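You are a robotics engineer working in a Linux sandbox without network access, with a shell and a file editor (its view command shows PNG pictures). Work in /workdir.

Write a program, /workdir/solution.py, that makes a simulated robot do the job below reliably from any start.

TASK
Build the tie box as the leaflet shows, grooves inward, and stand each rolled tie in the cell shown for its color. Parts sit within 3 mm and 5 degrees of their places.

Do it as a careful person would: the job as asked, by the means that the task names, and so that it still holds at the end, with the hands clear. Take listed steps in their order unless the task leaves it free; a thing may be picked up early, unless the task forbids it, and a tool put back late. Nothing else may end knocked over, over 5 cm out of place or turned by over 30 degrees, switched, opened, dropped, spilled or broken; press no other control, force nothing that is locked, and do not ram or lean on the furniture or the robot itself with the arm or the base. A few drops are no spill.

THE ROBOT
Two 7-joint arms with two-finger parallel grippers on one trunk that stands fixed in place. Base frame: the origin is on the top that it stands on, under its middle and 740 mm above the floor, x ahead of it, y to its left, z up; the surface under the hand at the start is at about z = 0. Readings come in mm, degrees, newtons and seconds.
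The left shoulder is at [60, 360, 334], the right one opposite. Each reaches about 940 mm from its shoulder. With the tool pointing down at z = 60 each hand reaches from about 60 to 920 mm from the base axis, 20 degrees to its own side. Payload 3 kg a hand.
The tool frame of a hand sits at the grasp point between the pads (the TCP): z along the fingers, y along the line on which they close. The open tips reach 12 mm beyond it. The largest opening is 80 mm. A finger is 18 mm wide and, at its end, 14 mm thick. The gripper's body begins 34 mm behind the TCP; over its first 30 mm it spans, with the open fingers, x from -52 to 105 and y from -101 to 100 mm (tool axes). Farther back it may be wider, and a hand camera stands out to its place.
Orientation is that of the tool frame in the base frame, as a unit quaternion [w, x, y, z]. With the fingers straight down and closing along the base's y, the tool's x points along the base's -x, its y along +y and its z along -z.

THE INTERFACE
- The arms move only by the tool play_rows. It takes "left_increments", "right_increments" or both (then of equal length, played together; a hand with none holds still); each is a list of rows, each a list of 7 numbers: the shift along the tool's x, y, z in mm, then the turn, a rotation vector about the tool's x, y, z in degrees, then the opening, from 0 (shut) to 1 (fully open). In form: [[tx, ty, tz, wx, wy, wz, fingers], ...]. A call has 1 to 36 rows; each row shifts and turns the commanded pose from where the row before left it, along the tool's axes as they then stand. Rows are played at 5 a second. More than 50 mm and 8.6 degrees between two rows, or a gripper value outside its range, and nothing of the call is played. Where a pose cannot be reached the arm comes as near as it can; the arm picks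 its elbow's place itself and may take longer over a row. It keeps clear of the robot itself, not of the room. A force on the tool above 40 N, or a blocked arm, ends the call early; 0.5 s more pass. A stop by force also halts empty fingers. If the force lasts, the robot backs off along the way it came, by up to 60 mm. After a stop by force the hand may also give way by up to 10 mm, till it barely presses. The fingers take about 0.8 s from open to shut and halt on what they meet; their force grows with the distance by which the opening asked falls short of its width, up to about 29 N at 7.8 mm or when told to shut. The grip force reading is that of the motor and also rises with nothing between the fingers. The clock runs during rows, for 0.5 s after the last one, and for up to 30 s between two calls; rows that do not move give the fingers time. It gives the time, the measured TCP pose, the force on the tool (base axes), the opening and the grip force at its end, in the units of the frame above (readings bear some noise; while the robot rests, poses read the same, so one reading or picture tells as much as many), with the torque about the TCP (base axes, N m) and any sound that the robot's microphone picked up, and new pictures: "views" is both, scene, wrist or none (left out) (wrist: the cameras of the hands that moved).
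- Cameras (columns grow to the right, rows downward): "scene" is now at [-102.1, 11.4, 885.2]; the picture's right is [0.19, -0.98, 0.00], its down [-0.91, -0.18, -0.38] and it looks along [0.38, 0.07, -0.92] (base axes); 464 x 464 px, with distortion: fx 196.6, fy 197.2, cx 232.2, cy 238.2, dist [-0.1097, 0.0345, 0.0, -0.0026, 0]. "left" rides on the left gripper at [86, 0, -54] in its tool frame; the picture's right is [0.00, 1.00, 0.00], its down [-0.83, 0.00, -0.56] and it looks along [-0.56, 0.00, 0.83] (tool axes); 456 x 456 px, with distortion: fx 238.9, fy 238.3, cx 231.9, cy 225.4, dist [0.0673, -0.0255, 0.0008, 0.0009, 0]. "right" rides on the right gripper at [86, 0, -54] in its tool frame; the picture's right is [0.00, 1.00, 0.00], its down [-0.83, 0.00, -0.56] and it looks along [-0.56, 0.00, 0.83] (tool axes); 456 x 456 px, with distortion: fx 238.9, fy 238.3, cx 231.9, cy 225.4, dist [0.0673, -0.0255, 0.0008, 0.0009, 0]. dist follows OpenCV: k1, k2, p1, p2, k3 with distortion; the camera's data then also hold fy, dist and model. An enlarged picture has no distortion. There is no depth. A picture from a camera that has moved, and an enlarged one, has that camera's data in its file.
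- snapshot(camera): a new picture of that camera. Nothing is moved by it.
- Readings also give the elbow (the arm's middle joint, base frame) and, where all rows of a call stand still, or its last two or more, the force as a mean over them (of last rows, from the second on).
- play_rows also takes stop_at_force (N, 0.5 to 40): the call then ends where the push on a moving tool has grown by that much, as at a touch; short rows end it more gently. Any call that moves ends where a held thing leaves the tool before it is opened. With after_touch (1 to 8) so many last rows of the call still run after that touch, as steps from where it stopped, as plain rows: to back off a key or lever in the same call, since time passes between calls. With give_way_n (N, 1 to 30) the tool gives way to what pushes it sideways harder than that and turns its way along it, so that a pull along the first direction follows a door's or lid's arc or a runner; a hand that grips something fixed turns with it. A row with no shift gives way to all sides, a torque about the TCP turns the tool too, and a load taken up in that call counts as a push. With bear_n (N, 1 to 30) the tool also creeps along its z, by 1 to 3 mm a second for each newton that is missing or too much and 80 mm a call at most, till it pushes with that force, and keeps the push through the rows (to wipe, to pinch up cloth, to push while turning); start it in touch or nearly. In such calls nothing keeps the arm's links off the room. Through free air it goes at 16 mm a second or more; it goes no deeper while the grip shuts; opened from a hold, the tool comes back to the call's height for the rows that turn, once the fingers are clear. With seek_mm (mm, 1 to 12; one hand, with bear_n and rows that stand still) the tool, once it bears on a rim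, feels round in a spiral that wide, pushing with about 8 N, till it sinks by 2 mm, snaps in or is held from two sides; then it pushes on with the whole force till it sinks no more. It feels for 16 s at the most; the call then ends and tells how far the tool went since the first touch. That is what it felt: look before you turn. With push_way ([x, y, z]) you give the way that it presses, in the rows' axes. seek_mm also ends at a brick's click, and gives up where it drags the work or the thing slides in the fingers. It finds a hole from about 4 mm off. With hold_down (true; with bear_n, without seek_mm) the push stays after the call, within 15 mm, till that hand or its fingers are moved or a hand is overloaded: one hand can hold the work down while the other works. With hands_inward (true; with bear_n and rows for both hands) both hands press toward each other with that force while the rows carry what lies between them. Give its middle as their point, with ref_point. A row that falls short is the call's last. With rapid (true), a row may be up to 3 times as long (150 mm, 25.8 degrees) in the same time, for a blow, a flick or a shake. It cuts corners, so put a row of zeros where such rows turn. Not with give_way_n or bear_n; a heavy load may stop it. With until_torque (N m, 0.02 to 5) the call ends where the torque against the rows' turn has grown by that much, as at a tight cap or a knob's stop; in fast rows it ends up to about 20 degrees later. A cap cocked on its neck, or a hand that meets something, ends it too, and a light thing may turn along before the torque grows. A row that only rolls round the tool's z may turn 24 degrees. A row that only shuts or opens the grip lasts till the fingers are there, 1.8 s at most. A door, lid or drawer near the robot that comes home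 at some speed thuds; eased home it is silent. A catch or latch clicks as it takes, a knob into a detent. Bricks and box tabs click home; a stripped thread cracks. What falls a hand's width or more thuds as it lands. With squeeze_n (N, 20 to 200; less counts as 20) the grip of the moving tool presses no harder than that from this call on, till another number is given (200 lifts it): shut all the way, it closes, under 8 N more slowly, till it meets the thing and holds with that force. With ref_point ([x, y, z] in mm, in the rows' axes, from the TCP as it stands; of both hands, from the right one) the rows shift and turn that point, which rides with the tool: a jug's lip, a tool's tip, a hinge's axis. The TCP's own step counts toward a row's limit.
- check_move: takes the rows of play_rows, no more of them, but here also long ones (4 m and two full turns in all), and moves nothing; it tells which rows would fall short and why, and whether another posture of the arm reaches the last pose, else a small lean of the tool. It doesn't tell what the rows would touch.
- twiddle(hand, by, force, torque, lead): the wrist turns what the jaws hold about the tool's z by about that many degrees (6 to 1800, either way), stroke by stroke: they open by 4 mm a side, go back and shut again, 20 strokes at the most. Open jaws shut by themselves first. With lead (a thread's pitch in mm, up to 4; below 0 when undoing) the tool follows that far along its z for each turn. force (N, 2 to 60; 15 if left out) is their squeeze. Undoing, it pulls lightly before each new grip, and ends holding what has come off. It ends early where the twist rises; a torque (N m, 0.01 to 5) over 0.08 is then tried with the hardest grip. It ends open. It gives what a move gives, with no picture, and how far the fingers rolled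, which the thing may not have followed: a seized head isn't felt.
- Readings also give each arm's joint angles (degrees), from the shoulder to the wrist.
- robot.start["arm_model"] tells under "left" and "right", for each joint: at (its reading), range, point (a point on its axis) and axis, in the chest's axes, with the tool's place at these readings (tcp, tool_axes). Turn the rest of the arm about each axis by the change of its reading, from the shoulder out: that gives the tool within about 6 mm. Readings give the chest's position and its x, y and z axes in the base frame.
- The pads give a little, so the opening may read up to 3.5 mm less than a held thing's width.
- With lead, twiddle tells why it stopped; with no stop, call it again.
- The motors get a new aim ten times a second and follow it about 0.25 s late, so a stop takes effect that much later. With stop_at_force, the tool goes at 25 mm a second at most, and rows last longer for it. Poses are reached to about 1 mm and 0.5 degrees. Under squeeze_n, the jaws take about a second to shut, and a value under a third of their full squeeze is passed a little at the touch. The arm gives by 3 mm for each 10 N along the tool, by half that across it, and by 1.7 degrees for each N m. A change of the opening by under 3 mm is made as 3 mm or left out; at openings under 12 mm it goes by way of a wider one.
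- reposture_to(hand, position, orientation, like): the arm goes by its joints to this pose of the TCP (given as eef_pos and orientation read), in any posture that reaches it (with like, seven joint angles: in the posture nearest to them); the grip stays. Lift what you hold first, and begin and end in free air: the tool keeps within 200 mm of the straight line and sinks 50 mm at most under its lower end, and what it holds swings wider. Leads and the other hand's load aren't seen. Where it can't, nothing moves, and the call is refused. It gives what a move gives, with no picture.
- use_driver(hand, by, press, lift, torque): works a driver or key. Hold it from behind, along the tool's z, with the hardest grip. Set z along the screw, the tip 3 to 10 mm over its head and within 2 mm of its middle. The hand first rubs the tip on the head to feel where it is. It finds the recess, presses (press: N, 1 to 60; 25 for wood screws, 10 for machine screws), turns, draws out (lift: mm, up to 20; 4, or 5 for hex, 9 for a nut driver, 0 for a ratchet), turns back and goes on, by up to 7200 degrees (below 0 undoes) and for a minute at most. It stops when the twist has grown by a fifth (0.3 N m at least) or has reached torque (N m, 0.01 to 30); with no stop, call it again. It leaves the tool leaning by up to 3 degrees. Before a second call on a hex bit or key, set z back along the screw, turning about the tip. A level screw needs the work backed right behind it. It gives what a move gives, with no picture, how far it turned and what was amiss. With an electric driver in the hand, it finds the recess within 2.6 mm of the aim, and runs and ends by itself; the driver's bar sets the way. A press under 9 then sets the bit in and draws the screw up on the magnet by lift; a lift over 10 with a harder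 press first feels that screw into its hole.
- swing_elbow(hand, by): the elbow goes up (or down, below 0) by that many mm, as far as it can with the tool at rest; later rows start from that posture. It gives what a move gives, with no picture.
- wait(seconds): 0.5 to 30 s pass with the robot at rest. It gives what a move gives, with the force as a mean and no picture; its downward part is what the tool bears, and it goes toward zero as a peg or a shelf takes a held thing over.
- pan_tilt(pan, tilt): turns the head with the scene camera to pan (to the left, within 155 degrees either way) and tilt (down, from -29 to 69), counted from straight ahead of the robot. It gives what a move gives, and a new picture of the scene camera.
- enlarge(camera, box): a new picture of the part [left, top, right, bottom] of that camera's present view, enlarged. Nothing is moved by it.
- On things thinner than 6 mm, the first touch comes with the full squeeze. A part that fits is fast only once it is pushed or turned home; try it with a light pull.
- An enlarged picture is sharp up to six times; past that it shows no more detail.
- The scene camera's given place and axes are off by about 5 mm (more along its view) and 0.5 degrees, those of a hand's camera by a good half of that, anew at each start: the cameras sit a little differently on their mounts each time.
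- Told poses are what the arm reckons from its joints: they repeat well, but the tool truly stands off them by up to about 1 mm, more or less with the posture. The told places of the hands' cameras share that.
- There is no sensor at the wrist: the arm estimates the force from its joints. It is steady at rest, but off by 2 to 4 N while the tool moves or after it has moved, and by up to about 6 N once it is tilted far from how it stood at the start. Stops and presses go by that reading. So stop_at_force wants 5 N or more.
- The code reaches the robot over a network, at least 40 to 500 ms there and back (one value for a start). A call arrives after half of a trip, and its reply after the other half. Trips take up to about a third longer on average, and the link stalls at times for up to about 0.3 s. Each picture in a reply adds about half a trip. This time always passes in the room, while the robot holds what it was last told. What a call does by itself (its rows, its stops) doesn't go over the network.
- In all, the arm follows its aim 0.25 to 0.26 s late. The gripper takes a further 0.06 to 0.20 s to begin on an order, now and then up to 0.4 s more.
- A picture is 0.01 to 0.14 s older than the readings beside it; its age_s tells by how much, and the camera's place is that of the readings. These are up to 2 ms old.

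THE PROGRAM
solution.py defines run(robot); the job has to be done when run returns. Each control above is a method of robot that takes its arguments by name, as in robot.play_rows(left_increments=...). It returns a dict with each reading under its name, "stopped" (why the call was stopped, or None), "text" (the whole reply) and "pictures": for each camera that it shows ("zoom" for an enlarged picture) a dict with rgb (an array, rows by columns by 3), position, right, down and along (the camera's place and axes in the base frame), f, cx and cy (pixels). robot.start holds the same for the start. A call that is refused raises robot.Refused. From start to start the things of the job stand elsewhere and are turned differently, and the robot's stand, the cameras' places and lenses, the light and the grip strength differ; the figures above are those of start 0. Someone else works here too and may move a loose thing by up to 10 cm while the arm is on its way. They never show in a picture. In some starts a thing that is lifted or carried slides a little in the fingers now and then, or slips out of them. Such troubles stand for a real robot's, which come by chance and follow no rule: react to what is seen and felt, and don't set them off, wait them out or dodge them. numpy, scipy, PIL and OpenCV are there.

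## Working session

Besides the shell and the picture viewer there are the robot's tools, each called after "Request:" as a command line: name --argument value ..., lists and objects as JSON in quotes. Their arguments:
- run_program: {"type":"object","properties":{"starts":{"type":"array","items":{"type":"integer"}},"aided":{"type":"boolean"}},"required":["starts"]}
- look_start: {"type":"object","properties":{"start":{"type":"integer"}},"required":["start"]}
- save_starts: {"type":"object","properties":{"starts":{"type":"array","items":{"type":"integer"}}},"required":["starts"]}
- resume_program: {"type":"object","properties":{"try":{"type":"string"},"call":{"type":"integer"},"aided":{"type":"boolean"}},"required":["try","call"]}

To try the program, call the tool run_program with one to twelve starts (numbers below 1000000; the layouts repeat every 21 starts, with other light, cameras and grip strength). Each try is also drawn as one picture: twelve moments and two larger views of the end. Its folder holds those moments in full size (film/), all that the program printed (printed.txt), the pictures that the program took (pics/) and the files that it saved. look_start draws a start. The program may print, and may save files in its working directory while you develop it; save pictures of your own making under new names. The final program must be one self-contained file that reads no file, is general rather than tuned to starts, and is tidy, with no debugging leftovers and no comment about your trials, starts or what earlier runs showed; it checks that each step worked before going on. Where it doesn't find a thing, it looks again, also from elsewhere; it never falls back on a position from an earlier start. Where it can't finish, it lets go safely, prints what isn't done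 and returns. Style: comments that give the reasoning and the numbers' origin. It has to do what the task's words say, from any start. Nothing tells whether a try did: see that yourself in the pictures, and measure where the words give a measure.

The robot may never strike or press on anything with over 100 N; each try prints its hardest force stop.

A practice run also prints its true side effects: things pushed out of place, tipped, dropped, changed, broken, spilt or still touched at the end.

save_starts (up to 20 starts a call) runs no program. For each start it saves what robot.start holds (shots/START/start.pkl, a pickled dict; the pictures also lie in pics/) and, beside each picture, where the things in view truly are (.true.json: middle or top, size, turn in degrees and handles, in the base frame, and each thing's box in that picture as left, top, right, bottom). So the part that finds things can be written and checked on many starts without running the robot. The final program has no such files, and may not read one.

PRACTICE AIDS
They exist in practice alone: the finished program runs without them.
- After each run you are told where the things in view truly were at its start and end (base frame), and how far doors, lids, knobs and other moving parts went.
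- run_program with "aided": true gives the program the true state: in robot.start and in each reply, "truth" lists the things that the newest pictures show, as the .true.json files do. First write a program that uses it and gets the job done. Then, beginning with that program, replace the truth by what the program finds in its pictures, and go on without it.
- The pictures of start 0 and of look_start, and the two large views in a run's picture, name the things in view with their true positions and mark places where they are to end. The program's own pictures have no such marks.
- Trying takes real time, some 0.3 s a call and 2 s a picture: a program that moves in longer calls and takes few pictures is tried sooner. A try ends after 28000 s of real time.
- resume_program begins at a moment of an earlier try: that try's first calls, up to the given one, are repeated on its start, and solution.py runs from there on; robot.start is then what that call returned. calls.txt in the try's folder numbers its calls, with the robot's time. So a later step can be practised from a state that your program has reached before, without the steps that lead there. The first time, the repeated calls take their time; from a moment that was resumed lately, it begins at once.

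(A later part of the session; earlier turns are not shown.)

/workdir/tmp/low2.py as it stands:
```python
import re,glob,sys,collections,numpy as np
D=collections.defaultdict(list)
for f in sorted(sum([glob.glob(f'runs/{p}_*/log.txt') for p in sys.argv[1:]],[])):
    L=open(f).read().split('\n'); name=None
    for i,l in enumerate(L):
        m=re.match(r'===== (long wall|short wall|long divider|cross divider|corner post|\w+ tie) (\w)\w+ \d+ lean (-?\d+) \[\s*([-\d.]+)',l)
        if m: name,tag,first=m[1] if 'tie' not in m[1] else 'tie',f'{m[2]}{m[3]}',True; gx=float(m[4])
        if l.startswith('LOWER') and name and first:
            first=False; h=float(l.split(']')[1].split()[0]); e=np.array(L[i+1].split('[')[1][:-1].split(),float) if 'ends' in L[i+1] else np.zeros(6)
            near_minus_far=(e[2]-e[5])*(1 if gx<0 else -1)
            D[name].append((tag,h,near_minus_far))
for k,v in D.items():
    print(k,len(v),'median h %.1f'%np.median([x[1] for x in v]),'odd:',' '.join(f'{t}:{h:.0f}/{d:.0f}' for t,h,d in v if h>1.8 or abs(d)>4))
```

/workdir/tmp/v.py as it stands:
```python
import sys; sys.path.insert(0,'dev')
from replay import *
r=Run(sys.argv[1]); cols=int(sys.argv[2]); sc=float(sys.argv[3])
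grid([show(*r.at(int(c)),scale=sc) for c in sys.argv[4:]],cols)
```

```bash
cd /workdir && grep -m3 -A1 LOWER runs/020_start24/log.txt; sed -i "s/h=float(l.split('\]')\[1\].split()\[0\])/h=float(re.search(r'(-?\\\\d+\\\\.\\\\d) \\\\[',l)[1])/" tmp/low2.py; python tmp/low2.py 020 022
```

```text
LOWER (0, 0) 0.2 [-0.6  0.4  1.5] True
#89 pic right [0, 0, 456, 456]
--
LOWER (0, 0) 1.5 [-1.6 -3.3  7.4] False
#114 pic right [0, 0, 456, 456]
--
LOWER (0, 0) 1.3 [ 0.1 -0.2  1.8] True
#140 pic right [0, 0, 456, 456]
corner post 76 median h 0.5 odd: l30:12/1
long wall 36 median h 0.1 odd: l30:6/0 l30:-0/-5 l20:-0/4 l20:34/17 l20:0/-6 l10:-0/4
short wall 33 median h 0.2 odd: l20:2/4 l30:0/5
long divider 17 median h 1.0 odd: l30:26/-0 l20:3/-16 l30:30/27
cross divider 34 median h 1.4 odd: l30:46/0 l30:24/0 l30:45/0 r0:22/-0 l30:24/0 r30:23/0 r0:16/0 r0:23/0 l-10:21/0 r30:13/-5 l30:1/5 l30:23/1 l20:43/20 l30:25/1 l30:25/1 r0:2/-7 l30:29/0
tie 65 median h -0.1 odd: 
```

```bash
cd /workdir && awk '/^===== long divider/{p=1} p' runs/022_start32/log.txt | awk '/^PECK/{n++} n>=1' | awk '/^LOWER/{k++} k<2' | sed -E 's/(left|right) joints allow.*z of: \[[^]]*\]//; s/ +/ /g' | cut -c1-120 | tail -32; grep -E 'Trouble|short by|REFUSED' runs/022_start32/log.txt | sed -E 's/(left|right) joints allow.*z of: \[[^]]*\]//; s/ +/ /g' | cut -c1-330 | head -8
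```

```text
PECK long divider [106.5 0. 0. ] (0, 0) [-0.14 0.06 2.44] [ 0.19 0.05 -4.27] IN [ 3.3 -0.7 0.8]
#609 t751 rows l 4 [307.8 203.3 106. ] F [2.6 0.1 1.7] w 5.0 
 hover [-0.59 -1.19 -0.87]
#610 t752 rows l 4 [308.8 203.4 107.5] F [ 3.2 -0.5 0.5] w 5.0 
 hover [ 0.15 -0.21 1.08]
#611 t753 rows l 4 [308. 203.5 107.1] F [ 3.6 -0.5 -0.7] w 5.0 
#612 pic left [0, 0, 456, 456]
 load 0.75 548 [ 0.05 0.39 0.09 -0.07 -6.67 0.09] 
 box 0.89 3112 [-0.19 -0.05 0.1 0.01 0.01 -0. ] z -0.38 tilt 0.08
#613 t754 rows l 1 [306.7 204.4 103.2] F [2.7 0. 0.7] w 5.0 
#614 pic left [0, 0, 456, 456]
 load 0.79 568 [ 0.04 0.33 0.08 -0.07 -6.32 0.12] 
 box 0.88 3200 [ 0.15 0.15 -0.05 -0.02 0.01 -0.01] z -0.43 tilt 0.10
PECK long divider [-106.5 -0. -0. ] (0, 0) [ 0.06 -0.21 1.92] [-0.53 0.39 -3.85] IN [2.7 0. 0.7]
#615 t756 rows l 9 [307. 204. 87.7] F [3.8 0.8 2.7] w 5.0 STOP
#616 pic left [0, 0, 456, 456]
 load 0.83 624 [ 0.04 0.43 0.07 -0.02 0.85 0.18] 
 box 0.83 3404 [ 0.05 0.21 0.13 0.01 0.01 -0.01] z -0.30 tilt 0.10
LOWER [0. 0.] 30.4 [3.8 0.8 2.7] True
 ends [-3.62 0.05 41.39 -5.39 -0.23 13.99]
#617 t757 rows l 2 [305.4 204.9 94.6] F [ 3.4 -0.1 3.5] w 5.0 
#618 pic left [0, 0, 456, 456]
 load 0.87 660 [ 0.02 0.46 0.04 -0.01 3.11 0.16] 
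 box 0.84 3504 [ 0.02 -0.52 -0.07 -0.01 -0.04 -0.02] z -0.37 tilt 0.07
#619 t759 rows l 8 [306.3 204.1 87.1] F [ 2.3 -0.6 0.5] w 5.0 STOP
#620 pic left [0, 0, 456, 456]
 load 0.88 708 [-0.01 0.44 -0.01 0.02 11.76 0.2 ] 
 box 0.86 3848 [-0.02 0.09 -0.08 -0.01 0.03 -0. ] z -0.44 tilt 0.09
#368 t449 rows l 9 [304.3 131.1 103.8] F [ 0.2 -0.5 2.4] w 9.0 left hand out of reach, approached as far as the arm can: row 2 (row 2: joint 7 at its end (1 is at the shoulder); short by 1.0 mm and 5.0 degrees) 
 raise Trouble(f'the {self.name} arm cannot go there')
<run_path>.Trouble: the left arm cannot go there
 raise Trouble(f'the {hand.held.name} does not go home')
<run_path>.Trouble: the long divider does not go home
#653 t788 rows l 4 [308.2 202.9 98.8] F [ 0.5 0.9 -0.2] w 5.0 left hand out of reach, approached as far as the arm can: row 1 (row 1: the arm would meet the robot's body; short by 13.0 mm and 0.0 degrees) 
#654 t788 rows l 3 [308.2 202.8 98.7] F [ 0.6 1. -0.2] w 5.0 left hand out of reach, approached as far as the arm can: row 1 (row 1: the arm would meet the robot's body; short by 20.0 mm and 0.0 degrees) 
 raise Trouble(f'the {self.name} arm cannot go there')
```

```bash
cd /workdir && OMP_NUM_THREADS=1 python tmp/v.py 022_start32 3 1 614 616 620 >/dev/null; awk '/^#65[0-9]/' runs/022_start32/log.txt | sed -E 's/(left|right) joints allow.*z of: \[[^]]*\]//; s/ +/ /g' | cut -c1-200; grep -E '^#(59[0-9]|60[0-2]) .*rep' runs/022_start32/log.txt | tail -3;  grep -B14 -A3 '^#368' runs/022_start32/log.txt | sed -E 's/ +/ /g' | cut -c1-130 | grep -E '^#|====' ; grep -E '^=====' runs/022_start32/log.txt | cut -c1-70
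```

```text
#650 pic left [0, 0, 456, 456]
#653 t788 rows l 4 [308.2 202.9 98.8] F [ 0.5 0.9 -0.2] w 5.0 left hand out of reach, approached as far as the arm can: row 1 (row 1: the arm would meet the robot's body; short by 13.0 mm and 0.0 degr
#654 t788 rows l 3 [308.2 202.8 98.7] F [ 0.6 1. -0.2] w 5.0 left hand out of reach, approached as far as the arm can: row 1 (row 1: the arm would meet the robot's body; short by 20.0 mm and 0.0 degre
#657 t792 rows l 4 [308.2 202.8 98.7] F [ 0.5 1. -0.2] w 5.0 left hand out of reach, approached as far as the arm can: row 1 (row 1: the arm would meet the robot's body; short by 17.0 mm and 0.0 degre
#658 t793 rows l 3 [308.2 202.8 98.7] F [ 0.5 1. -0.2] w 5.0 left hand out of reach, approached as far as the arm can: row 1 (row 1: the arm would meet the robot's body; short by 20.0 mm and 0.0 degre
#590 t732 rep l [344. 312. 161.] [  3. -10.   5. 156.   3.  62.   2.] OFF 2.7 
#591 t733 rep l [306. 204. 159.] [ 13. -10.  14. 156.  14.  62.  10.] OFF 4.5 
#592 t734 rep l [306. 204. 130.] [ 13.  -4.  14. 156.  13.  57.  11.] OFF 6.7 
#364 t446 rows l 9 [304. 130.9 94.4] F [ 1. -0.8 1.1] w 9.0 left joints allow a turn about the tool's z of: [230.0, -90.0] STOP
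#365 pic left [0, 0, 456, 456]
#366 t447 rows l 3 [303.5 130.6 101.7] F [2.3 0.4 2.8] w 9.0 left joints allow a turn about the tool's z of: [290.0, -30.0] 
#367 pic left [0, 0, 456, 456]
#368 t449 rows l 9 [304.3 131.1 103.8] F [ 0.2 -0.5 2.4] w 9.0 left hand out of reach, approached as far as the arm can: row 2 (ro
===== slide [108.5 -73.    0. ] [ 31.86 -27.37  -0.01]
===== corner post right 1 lean 0 [ 0.  0. 51.] [-108.5  -73. ]
===== corner post right 8 lean 0 [ 0.  0. 51.] [108.5  73. ]
===== corner post right 26 lean 0 [ 0.  0. 51.] [-108.5   73. ]
===== corner post left 80 lean 30 [ 0.  0. 54.] [108.5 -73. ]
===== long wall left 55 lean 20 [-16.     0.    43.05] [  0. -73.]
===== set down long wall left [ 480. -100.] 180.0 tilt 0
===== long wall right 1 lean 0 [-16.   0.  41.] [ 0. 73.]
===== long wall left 25 lean 20 [-30.     0.    43.05] [  0. -73.]
===== short wall left 62 lean 30 [-22.5   0.   44. ] [108.5   0. ]
===== short wall left 109 lean 30 [33.5  0.  44. ] [-108.5    0. ]
===== long divider left 43 lean 30 [-20.5   0.   40. ] [0. 0.]
```

View /workdir/tmp/m.png

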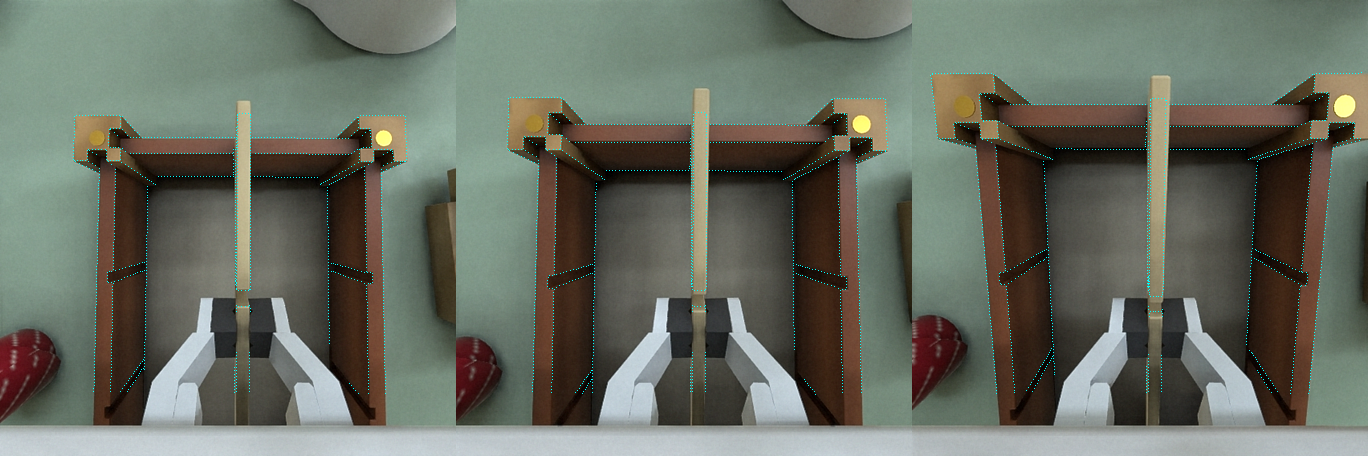

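```bash
cd /workdir && wc -l src/*.py && cat build.sh && cat src/a_head.py src/b_arm.py
```

```text
   120 src/a_head.py
   332 src/b_arm.py
   176 src/c_hand.py
   168 src/d_things.py
   375 src/e_vision.py
   173 src/f_plan.py
   336 src/g_look.py
   341 src/h_build.py
   393 src/i_job.py
  2414 total
#!/bin/sh
# usage: build.sh [tail files...]  (default: all of src)
cd /workdir && cat src/*.py "$@" > solution.py
cat src/*.py > dev/lib.py
"""Builds the tie box of the leaflet and stands the six ties in their cells.

All lengths are in mm and all angles in degrees.  Poses are 4 x 4 matrices in the robot's base frame.
"""
import copy
import functools
import itertools
import re

import cv2
import numpy as np
from scipy.optimize import least_squares, linear_sum_assignment
from scipy.signal import fftconvolve
from scipy.spatial.transform import Rotation


class Trouble(Exception):
    """A step did not work; the caller looks again and retries, or gives up."""


# ---------------------------------------------------------------------------------------------- poses

def rot(axis, angle):
    """Rotation matrices about axis 0, 1 or 2, for one angle or an array of them."""
    a = np.radians(angle)
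    i, j = (axis + 1) % 3, (axis + 2) % 3
    R = np.zeros(np.shape(a) + (3, 3))
    R[..., axis, axis] = 1
    R[..., i, i] = R[..., j, j] = np.cos(a)
    R[..., j, i] = np.sin(a)
    R[..., i, j] = -np.sin(a)
    return R


def frame(position=(0, 0, 0), R=np.eye(3)):
    T = np.eye(4)
    T[:3, :3], T[:3, 3] = R, position
    return T


def upright(x, y, z=0, yaw=0):
    return frame((x, y, z), rot(2, yaw))


def raised(T, dz):
    return frame((0, 0, dz)) @ T


def inv(T):
    return frame(-T[:3, :3].T @ T[:3, 3], T[:3, :3].T)


def apply(T, points):
    return np.asarray(points, float) @ T[:3, :3].T + T[:3, 3]


def motion(v):
    """The pose of a shift v[:3] and a rotation vector v[3:]."""
    return frame(v[:3], Rotation.from_rotvec(v[3:], degrees=True).as_matrix())


def difference(A, B):
    """Shift and rotation vector that lead from pose A to pose B, in A's axes."""
    D = inv(A) @ B
    return np.r_[D[:3, 3], Rotation.from_matrix(D[:3, :3]).as_rotvec(degrees=True)]


def yaw_of(T):
    return np.degrees(np.arctan2(T[1, 0], T[0, 0]))


def level(T, z=0):
    return upright(T[0, 3], T[1, 3], z, yaw_of(T))


def tilt_of(T):
    return np.degrees(np.arccos(np.clip(T[2, 2], -1, 1)))


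def norm(v):
    return np.linalg.norm(v, axis=-1)


class Solid:
    """A box of half sizes `half` round `pose`, its upright edges rounded by `radius` (so also a cylinder)."""

    def __init__(self, pose, half, radius=0):
        self.pose, self.half, self.radius = pose, np.array(half, float), radius

    def moved(self, T):
        return Solid(T @ self.pose, self.half, self.radius)

    def distance(self, points):
        d = np.abs((points - self.pose[:3, 3]) @ self.pose[:3, :3]) - self.half
        a, b = d[..., 0] + self.radius, d[..., 1] + self.radius
        side = np.hypot(np.maximum(a, 0), np.maximum(b, 0)) + np.minimum(np.maximum(a, b), 0) - self.radius
        return np.hypot(np.maximum(side, 0), np.maximum(d[..., 2], 0)) + np.minimum(np.maximum(side, d[..., 2]), 0)

    def entry(self, eye, points, grow):
        """At what share of the way from the eye to each point the solid, grown by `grow`, is met; infinite if never.

        Round solids count as octagons.
        """
        axes, half = self.pose[:3, :3], self.half + grow
        if self.radius:
            axes = np.c_[axes, axes[:, :2] @ [[1, 1], [1, -1]] / 2 ** .5]
            half = np.r_[half, [(self.half[:2].sum() - 2 * self.radius) / 2 ** .5 + self.radius + grow] * 2]
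        start, way = ((eye - self.pose[:3, 3]) @ axes)[:, None], axes.T @ (points - eye).T + 1e-9
        t0, t1 = (-half[:, None] - start) / way, (half[:, None] - start) / way
        enter, leave = np.minimum(t0, t1).max(0), np.maximum(t0, t1).min(0)
        return np.where((enter < leave) & (leave > 0), enter, np.inf)

    def hides(self, eye, points, grow):
        return self.entry(eye, points, grow) < 1


def block(xs, ys, zs, radius=0):
    """The solid between the given bounds."""
    bounds = np.array([xs, ys, zs], float)
    return Solid(frame(bounds.mean(1)), np.abs(bounds[:, 1] - bounds[:, 0]) / 2, radius)


# ---------------------------------------------------------------------------------------------- the arms

# Link lengths as robot.start["arm_model"] gives them; the left arm is the mirror image of the right one.
UPPER_ARM = np.array([82.5, 0, 316])
FOREARM = np.array([-82.5, 0, 384])
WRIST_TO_TCP = np.array([-88., 0, 207])
FINGERS_DOWN = np.diag([-1., 1, -1])

# The links as spheres (x, y, z, radius), sized from side views of one arm taken by the other hand's camera.
# Each entry: the joint whose axes they turn with, the point they hang from, the spheres.
LINKS = [
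    (0, 'shoulder', [(0, y, 0, 60) for y in (-65, 0, 65)] + [(0, y, -70, 56) for y in (-30, 30)]),
    (2, 'shoulder', [(0, 0, 75, 66), (0, 0, 140, 58), (0, 0, 200, 58), (35, 0, 260, 70)]),
    (3, 'elbow', [(0, -55, 0, 58), (0, 55, 0, 58), (-45, 0, 45, 68), (-82, 0, 105, 58), (-82, 0, 165, 56)]),
    (4, 'wrist', [(0, 45, -165, 44), (0, 72, -110, 40), (0, 78, -55, 42), (0, 68, 0, 50)]),
    (5, 'wrist', [(0, -5, 0, 52), (-45, 0, 15, 48), (-88, 0, -48, 44), (-88, 0, 0, 46), (-88, 0, 45, 46)]),
]
LINK_RADII = np.array([sphere[3] for _, _, spheres in LINKS for sphere in spheres], float)
# The robot stops its arms short of each other; by these spheres it keeps 27 mm, and 48 mm beside the forearm.
BERTHS = np.array([15] * 15 + [36] * 3 + [15] * 5)
SHOULDER_SPHERES = slice(0, 5)
INNER_SPHERES = slice(0, 9)        # shoulder and upper arm, which the folded wrist and the hand can meet
OUTER_SPHERES = slice(14, None)    # from the middle of the forearm to the wrist
GRIPPER = np.array(
    [(0, 0, -135, 46), (0, -70, -125, 26), (0, 70, -125, 26)]                                   # flange, knob, cable
    + [(0, y, z, 22) for y in np.linspace(-80, 80, 7) for z in (-56, -88)]                      # body
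    + [(-43, -9, -52, 10), (-43, 9, -52, 10), (-40, 0, -68, 17)]                                # box on its back
    + [(93, 0, -63, 18), (65, 0, -77, 9), (42, 0, -86, 9)], float)                              # camera and stalk


def hand_spheres(width):
    """The gripper with its fingers at that opening, in the tool frame."""
    finger = [(3, 7, 5, 7), (-3, 7, 5, 7), (0, 8, -3, 8), (0, 14, -14, 9), (0, 17, -26, 10)]
    return np.vstack([GRIPPER, [(x, side * (width / 2 + y), z, r) for x, y, z, r in finger for side in (-1, 1)]])


def hand_blocks(width):
    """What of the gripper can hide things from its own camera, in the tool frame."""
    blocks = [block((-23, 23), (-103, 103), (-110, -33))]
    for side in (-1, 1):
        for half, y0, y1, z0, z1 in (9.5, 0, 15, -6, 12), (10.5, 4, 20, -14, -5), (11.5, 9, 26, -34, -14):
            blocks.append(block((-half, half), (side * (width / 2 + y0), side * (width / 2 + y1)), (z0, z1)))
    return blocks


class Arm:
    """Kinematics of one arm.  Postures are arrays of seven joint angles, or stacks of them."""

    def __init__(self, name, start):
        model = start['arm_model'][name]
        self.side = 1 if name == 'left' else -1
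        self.mirror = np.array([1, -self.side, 1])
        self.shoulder = np.array(start['chest position']) + model['point'][0]
        self.limits = np.array(model['range'])
        self.refused = np.zeros((0, 7))    # postures that the robot would not take

    def chain(self, q):
        R, axes = np.eye(3), []
        for joint in range(7):
            R = R @ rot(1 if joint % 2 else 2, q[..., joint])
            axes.append(R)
        elbow = axes[2] @ UPPER_ARM
        return axes, {'shoulder': 0 * elbow, 'elbow': elbow, 'wrist': elbow + axes[3] @ FOREARM}

    def tool(self, q):
        axes, points = self.chain(q)
        T = np.zeros(q.shape[:-1] + (4, 4))
        T[..., :3, :3] = axes[6] * self.mirror * self.mirror[:, None]
        T[..., :3, 3] = self.shoulder + (points['wrist'] + axes[5] @ WRIST_TO_TCP) * self.mirror
        T[..., 3, 3] = 1
        return T

    def link_centres(self, q):
        axes, points = self.chain(q)
        centres = [points[origin][..., None, :] + np.array(spheres, float)[:, :3] @ np.swapaxes(axes[joint], -1, -2)
                   for joint, origin, spheres in LINKS]
        return self.shoulder + np.concatenate(centres, -2) * self.mirror

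    def slack(self, q):
        """How far each joint is from the nearer end of its range."""
        return np.minimum(q - self.limits[:, 0], self.limits[:, 1] - q)

    def postures(self, T, step=3):
        """All postures that put the tool at T, one set for every `step` degrees of the last joint.

        That joint fixes the wrist's place; the distance from the shoulder then gives the elbow's bend,
        and the direction of the shoulder as the wrist sees it gives the two other wrist joints.
        """
        q7 = np.arange(*self.limits[6], step)
        R6 = T[:3, :3] * self.mirror * self.mirror[:, None] @ rot(2, -q7)
        wrist = (T[:3, 3] - self.shoulder) * self.mirror - R6 @ WRIST_TO_TCP
        a, b = norm(UPPER_ARM), norm(FOREARM)
        bent = np.arctan2(UPPER_ARM[0], UPPER_ARM[2]) - np.arctan2(FOREARM[0], FOREARM[2])
        found = []
        with np.errstate(invalid='ignore'):
            q4 = np.degrees(np.arccos((norm(wrist) ** 2 - a * a - b * b) / (2 * a * b)) + bent)
            v = UPPER_ARM @ rot(1, q4) + FOREARM
            u = np.einsum('nji,nj->ni', R6, wrist)
            sine = -u[:, 1] / v[:, 0]
            for cosine in np.sqrt(1 - sine ** 2), -np.sqrt(1 - sine ** 2):
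                q5 = np.degrees(np.arctan2(sine, cosine))
                q6 = (np.degrees(np.arctan2(v[:, 0] * cosine, v[:, 2]) - np.arctan2(u[:, 0], u[:, 2])) + 90) % 360 - 90
                R3 = R6 @ rot(1, -q6) @ rot(2, -q5) @ rot(1, -q4)
                for s in (1, -1):
                    q1 = np.degrees(np.arctan2(s * R3[:, 1, 2], s * R3[:, 0, 2]))
                    q2 = s * np.degrees(np.arccos(R3[:, 2, 2]))
                    q3 = np.degrees(np.arctan2(s * R3[:, 2, 1], -s * R3[:, 2, 0]))
                    found.append(np.c_[q1, q2, q3, q4, q5, q6, q7])
            found = np.vstack(found)
            return found[self.slack(found).min(1) > 3]

    def follow(self, q, poses):
        """The postures that least joint motion gives along a line of tool poses, much as the robot picks them."""
        path = []
        for T in poses:
            for _ in range(3):
                here = self.tool(q + np.vstack([np.zeros(7), 0.01 * np.eye(7)]))
                moves = inv(here[0]) @ np.concatenate([T[None], here[1:]])
                # 3 mm of shift count as much as one degree of turn.
                v = np.c_[moves[:, :3, 3] / 3, Rotation.from_matrix(moves[:, :3, :3]).as_rotvec(degrees=True)]
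                J = v[1:].T / 0.01
                q = q + J.T @ np.linalg.solve(J @ J.T + 1e-4 * np.eye(6), v[0])
            path.append(q if norm(v[0]) < 1 else q * np.nan)

    def strain(self, q):
        """A cost that prefers the elbow up over the line from shoulder to wrist and all joints off their ends."""
        axes, points = self.chain(q)
        swing = np.degrees(np.abs(np.arcsin(axes[3][..., 2, 1])))
        flipped = np.maximum(np.abs(q[..., 2]) - 70, 0) + np.maximum(np.abs(q[..., 4]) - 70, 0)
        low = np.maximum(150 - points['elbow'][..., 2], 0)
        return 0.5 * swing + 0.5 * flipped + 0.2 * low + 3 * np.maximum(14 - self.slack(q), 0).sum(-1)

    def foot(self):
        """The arm's fixed column and its mounting plate."""
        return [solid.moved(frame((*self.shoulder[:2], 0))) for solid in (
            block((-58, 58), (-58, 58), (0, 230), 58), block((-150, 68), (-70, 70), (0, 100), 66),
            block((-160, 76), (-92, 92), (0, 20), 70))]

    def preserve(self):
        """The room round the foot that the robot keeps the other arm out of: mainly a box, with 10 mm to spare."""
        return [solid.moved(frame((*self.shoulder[:2], 0))) for solid in (
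            block((-68, 68), (-68, 68), (0, 230), 68), block((-165, 79), (-87, 87), (0, 149)),
            block((-100, 100), (-75, 75), (0, 149), 75))]

    def unlike_refused(self, q):
        """Under 1 if the posture, or the tool pose that it gives, is much like one that the robot refused."""
        if not len(self.refused):
            return np.full(q.shape[:-1], 1e3)
        joints = np.abs(q[..., None, :6] - self.refused[:, :6]).max(-1) / 8
        D = self.tool(q)[..., None, :3, :] - self.tool(self.refused)[:, :3]
        tool = np.maximum(norm(D[..., 3]) / 20, np.abs(D[..., :3]).max((-1, -2)) / np.radians(25))
        return np.minimum(joints, tool).min(-1)


# The scene camera's mast: a drum, a platform on it, and a pole that leans back by 11 degrees.
MAST = [block((-48, 48), (-48, 48), (0, 60), 48), block((-36, 36), (-36, 36), (0, 88), 20),
        block((-110, 74), (-23, 23), (86, 106)),
        block((-17, 17), (-17, 17), (0, 800), 12).moved(frame((-2, 0, 104), rot(1, -11)))]

ARM_GAP = 12     # least distance of the arm from anything; its spheres are good to about half of that
HAND_GAP = 1.5   # least distance of the fingers from what stands beside the thing that they take


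class Space:
    """Tells how freely one arm can stand and move among the things, with what its hand holds."""

    def __init__(self, arm, things, body, other_arm, width, load=None):
        self.arm, self.things, self.body, self.other_arm = arm, things, body, other_arm
        self.hand = hand_spheres(width)
        self.load = np.zeros((0, 4)) if load is None else load

    @staticmethod
    def gap(centres, radii, solids):
        gaps = np.full(centres.shape[:-2], 1e3)
        if centres.shape[-2]:
            low, high = centres.reshape(-1, 3).min(0), centres.reshape(-1, 3).max(0)
            for solid in solids:
                at = solid.pose[:3, 3]
                if norm(at - np.clip(at, low, high)) < norm(solid.half) + radii.max() + 60:
                    gaps = np.minimum(gaps, (solid.distance(centres) - radii).min(-1))
        return gaps

    @staticmethod
    def sphere_gap(centres, radii, others, other_radii):
        squares = ((centres ** 2).sum(-1)[..., None] + (others ** 2).sum(-1)[..., None, :]
                   - 2 * centres @ np.swapaxes(others, -1, -2))
        return (np.sqrt(np.abs(squares)) - radii[:, None] - other_radii).min((-1, -2))

    def tool_spheres(self, T, with_load):
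        spheres = np.vstack([self.hand, self.load]) if with_load else self.hand
        return spheres[:, :3] @ np.swapaxes(T[..., :3, :3], -1, -2) + T[..., None, :3, 3], spheres[:, 3]

    def hand_gap(self, T, with_load=True):
        """Distance of the hand at the pose or poses T from the things on the table."""
        return self.gap(*self.tool_spheres(T, with_load), self.things)

    def arm_gap(self, q):
        """Distance of the links from everything, and of the hand from the robot itself."""
        links = self.arm.link_centres(q)
        hand, hand_radii = self.tool_spheres(self.arm.tool(q), True)
        moving = slice(SHOULDER_SPHERES.stop, None)
        outer = np.concatenate([links[..., OUTER_SPHERES, :], hand], -2)
        outer_radii = np.r_[LINK_RADII[OUTER_SPHERES], hand_radii]
        whole, whole_radii = np.concatenate([links, hand], -2), np.r_[LINK_RADII + BERTHS, hand_radii + 10]
        return np.min([
            self.gap(links[..., moving, :], LINK_RADII[moving], self.things + self.body),
            self.gap(hand, hand_radii, self.body) + 6,    # the hand's shape is known better
            self.gap(outer, outer_radii, self.arm.foot()),
            self.sphere_gap(outer, outer_radii, links[..., INNER_SPHERES, :], LINK_RADII[INNER_SPHERES]),
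            self.sphere_gap(hand, hand_radii, links[..., 12:17, :], LINK_RADII[12:17]) + 10,
            self.sphere_gap(whole, whole_radii, self.other_arm[:, :3], self.other_arm[:, 3]),
            ARM_GAP + 100 * (self.arm.unlike_refused(q) - 1)], axis=0)

    def best_postures(self, T, count, near=None):
        """Up to `count` clearly different, clear postures for the tool pose T, with their costs, best first."""
        q = self.arm.postures(T)
        cost = self.arm.strain(q)
        if near is not None and len(q):
            cost = cost + 0.1 * np.abs(q - near).max(1)
        order = np.argsort(cost)[:60]
        q, cost = q[order], cost[order]
        if len(q):
            gap = self.arm_gap(q)
            cost = np.where(gap > ARM_GAP, cost + 1.5 * np.maximum(35 - gap, 0), np.inf)
        chosen = []
        for i in np.argsort(cost):
            if np.isfinite(cost[i]) and len(chosen) < count and all(np.abs(q[i] - c).max() > 15 for _, c in chosen):
                chosen.append((cost[i], q[i]))
        return chosen

    def way_down(self, T, lift):
        """How to come to the tool pose T along a line from `lift` higher up: (cost, posture there, pose there).

        The line is as steep as the pads' plane allows, or else it runs along the fingers.
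        The cost is infinite if neither is possible.
        """
        if T[2, 2] > -.2 or self.hand_gap(T, with_load=False) < HAND_GAP:
            return np.inf, None, None
        steepest = (0, 0, 1) - T[2, 1] * T[:3, 1]
        for penalty, way in (0, steepest / max(steepest[2], .7)), (20, -T[:3, 2] / max(-T[2, 2], .7)):
            line = np.array([frame(way * lift * share) @ T for share in (1, .66, .33, 0)])
            gap = self.hand_gap(line, with_load=False).min()
            if gap < HAND_GAP or self.gap(*self.tool_spheres(line, False), self.body).min() + 6 < ARM_GAP:
                continue
            options = []
            for _, q in self.best_postures(line[0], 3):
                path = np.vstack([q, self.arm.follow(q, line[1:])])
                if np.isfinite(path).all() and self.arm.slack(path).min() > 3:
                    arm_gap = self.arm_gap(path).min()
                    if arm_gap > ARM_GAP:
                        cost = self.arm.strain(path).max() + 1.5 * max(35 - arm_gap, 0) + 3 * max(10 - gap, 0)
                        options.append((cost + penalty + 60 * abs(T[2, 1]), q, line[0]))
            if options:
                return min(options, key=lambda option: option[0])
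        return np.inf, None, None

    def free_line(self, a, b, arm_gap, hand_gap):
        q = np.linspace(a, b, int(np.abs(b - a).max() / 1.5) + 2)
        return all(self.hand_gap(self.arm.tool(part)).min() > hand_gap and self.arm_gap(part).min() > arm_gap
                   for part in (q[::6], q))

    def arc(self, start, goal, height, inward):
        """Postures that lead the tool round the shoulder, with its lowest point at `height` or more.

        The arc is drawn in by the share `inward` at its middle.  Points of it that the arm cannot reach are left out.
        """
        tools = self.arm.tool(np.array([start, goal]))
        centres, radii = self.tool_spheres(tools, True)
        lows = (centres[..., 2] - radii).min(1)
        a, b = (tools[:, :2, 3] - self.arm.shoulder[:2]) @ (1, 1j)
        path = [start]
        for share in np.linspace(0, 1, int(max(np.abs(goal - start).max() / 35, abs(b - a) / 140)) + 2):
            even = start + share * (goal - start)
            T = self.arm.tool(even)
            centres, radii = self.tool_spheres(T, True)
            at = a * (b / a) ** share * (1 - inward * np.sin(np.pi * share))
            T[:2, 3] = self.arm.shoulder[:2] + (at.real, at.imag)
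            T[2, 3] += max(height, np.interp(share, (0, 1), lows)) - (centres[:, 2] - radii).min()
            q = self.arm.postures(T, 1.5)
            q = q[np.argsort(norm(q - even) + norm(q - path[-1]))[:30]]
            if len(q) and norm(q[0] - even) < 90 and (0 < share < 1 or norm(T[:3, 3] - tools[:, :3, 3]).min() > 10):
                path.append(q[np.argmin(np.arange(len(q)) + 3 * np.maximum(30 - self.arm_gap(q), 0))])
        return path[1:] + [goal]

    def route(self, start, goal):
        """Postures from start to goal between which all joints can turn evenly without touching anything.

        A part is carried just high enough to clear the ties, so that it does not fall far if it slips.
        """
        ends = np.array([start, goal])
        room = np.array([self.arm_gap(ends).min(), self.hand_gap(self.arm.tool(ends)).min()]) - 4
        for margins in (25, 25), (ARM_GAP, 10):
            def free(a, b):
                return self.free_line(a, b, *np.minimum(room, margins))

            if not len(self.load) and free(start, goal):
                return [goal]
            for height, inward in itertools.product((85, 115, 160, 230, 320), (0, .15, -.15, .3, -.4)):
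                path = self.arc(start, goal, height, inward)
                if all(map(free, [start] + path, path)):
                    return path
            path = self.detour(start, goal, free)
            if path:
                return path
        raise Trouble('no free way for the arm')

    def detour(self, start, goal, free):
        """Grows a tree of postures from either end till they meet; stepping aside means mostly going up and over."""
        random = np.random.default_rng(0)
        trees = [[[start]], [[goal]]]
        for attempt in range(1500):
            tree, other = trees[attempt % 2], trees[1 - attempt % 2]
            spread = 10 + attempt / 15
            aim = start + random.random() * (goal - start) + spread * random.normal((0, -.5, 0, -1, 0, 1.2, 0), 1)
            aim = np.clip(aim, self.arm.limits[:, 0] + 8, self.arm.limits[:, 1] - 8)
            branch = min(tree, key=lambda path: norm(path[-1] - aim))
            aim = branch[-1] + (aim - branch[-1]) * min(1, random.choice((8, 20, 45)) / np.abs(aim - branch[-1]).max())
            if not free(branch[-1], aim):
                continue
            tree.append(branch + [aim])
            meeting = min(other, key=lambda path: norm(path[-1] - aim))
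            if free(aim, meeting[-1]):
                path = (tree[-1] + meeting[::-1])[::-1 if attempt % 2 else 1]
                short = [0]
                while short[-1] < len(path) - 1:
                    short.append(next(j for j in range(len(path) - 1, short[-1], -1)
                                      if j == short[-1] + 1 or free(path[short[-1]], path[j])))
                return [path[j] for j in short[1:]]
        return None
```

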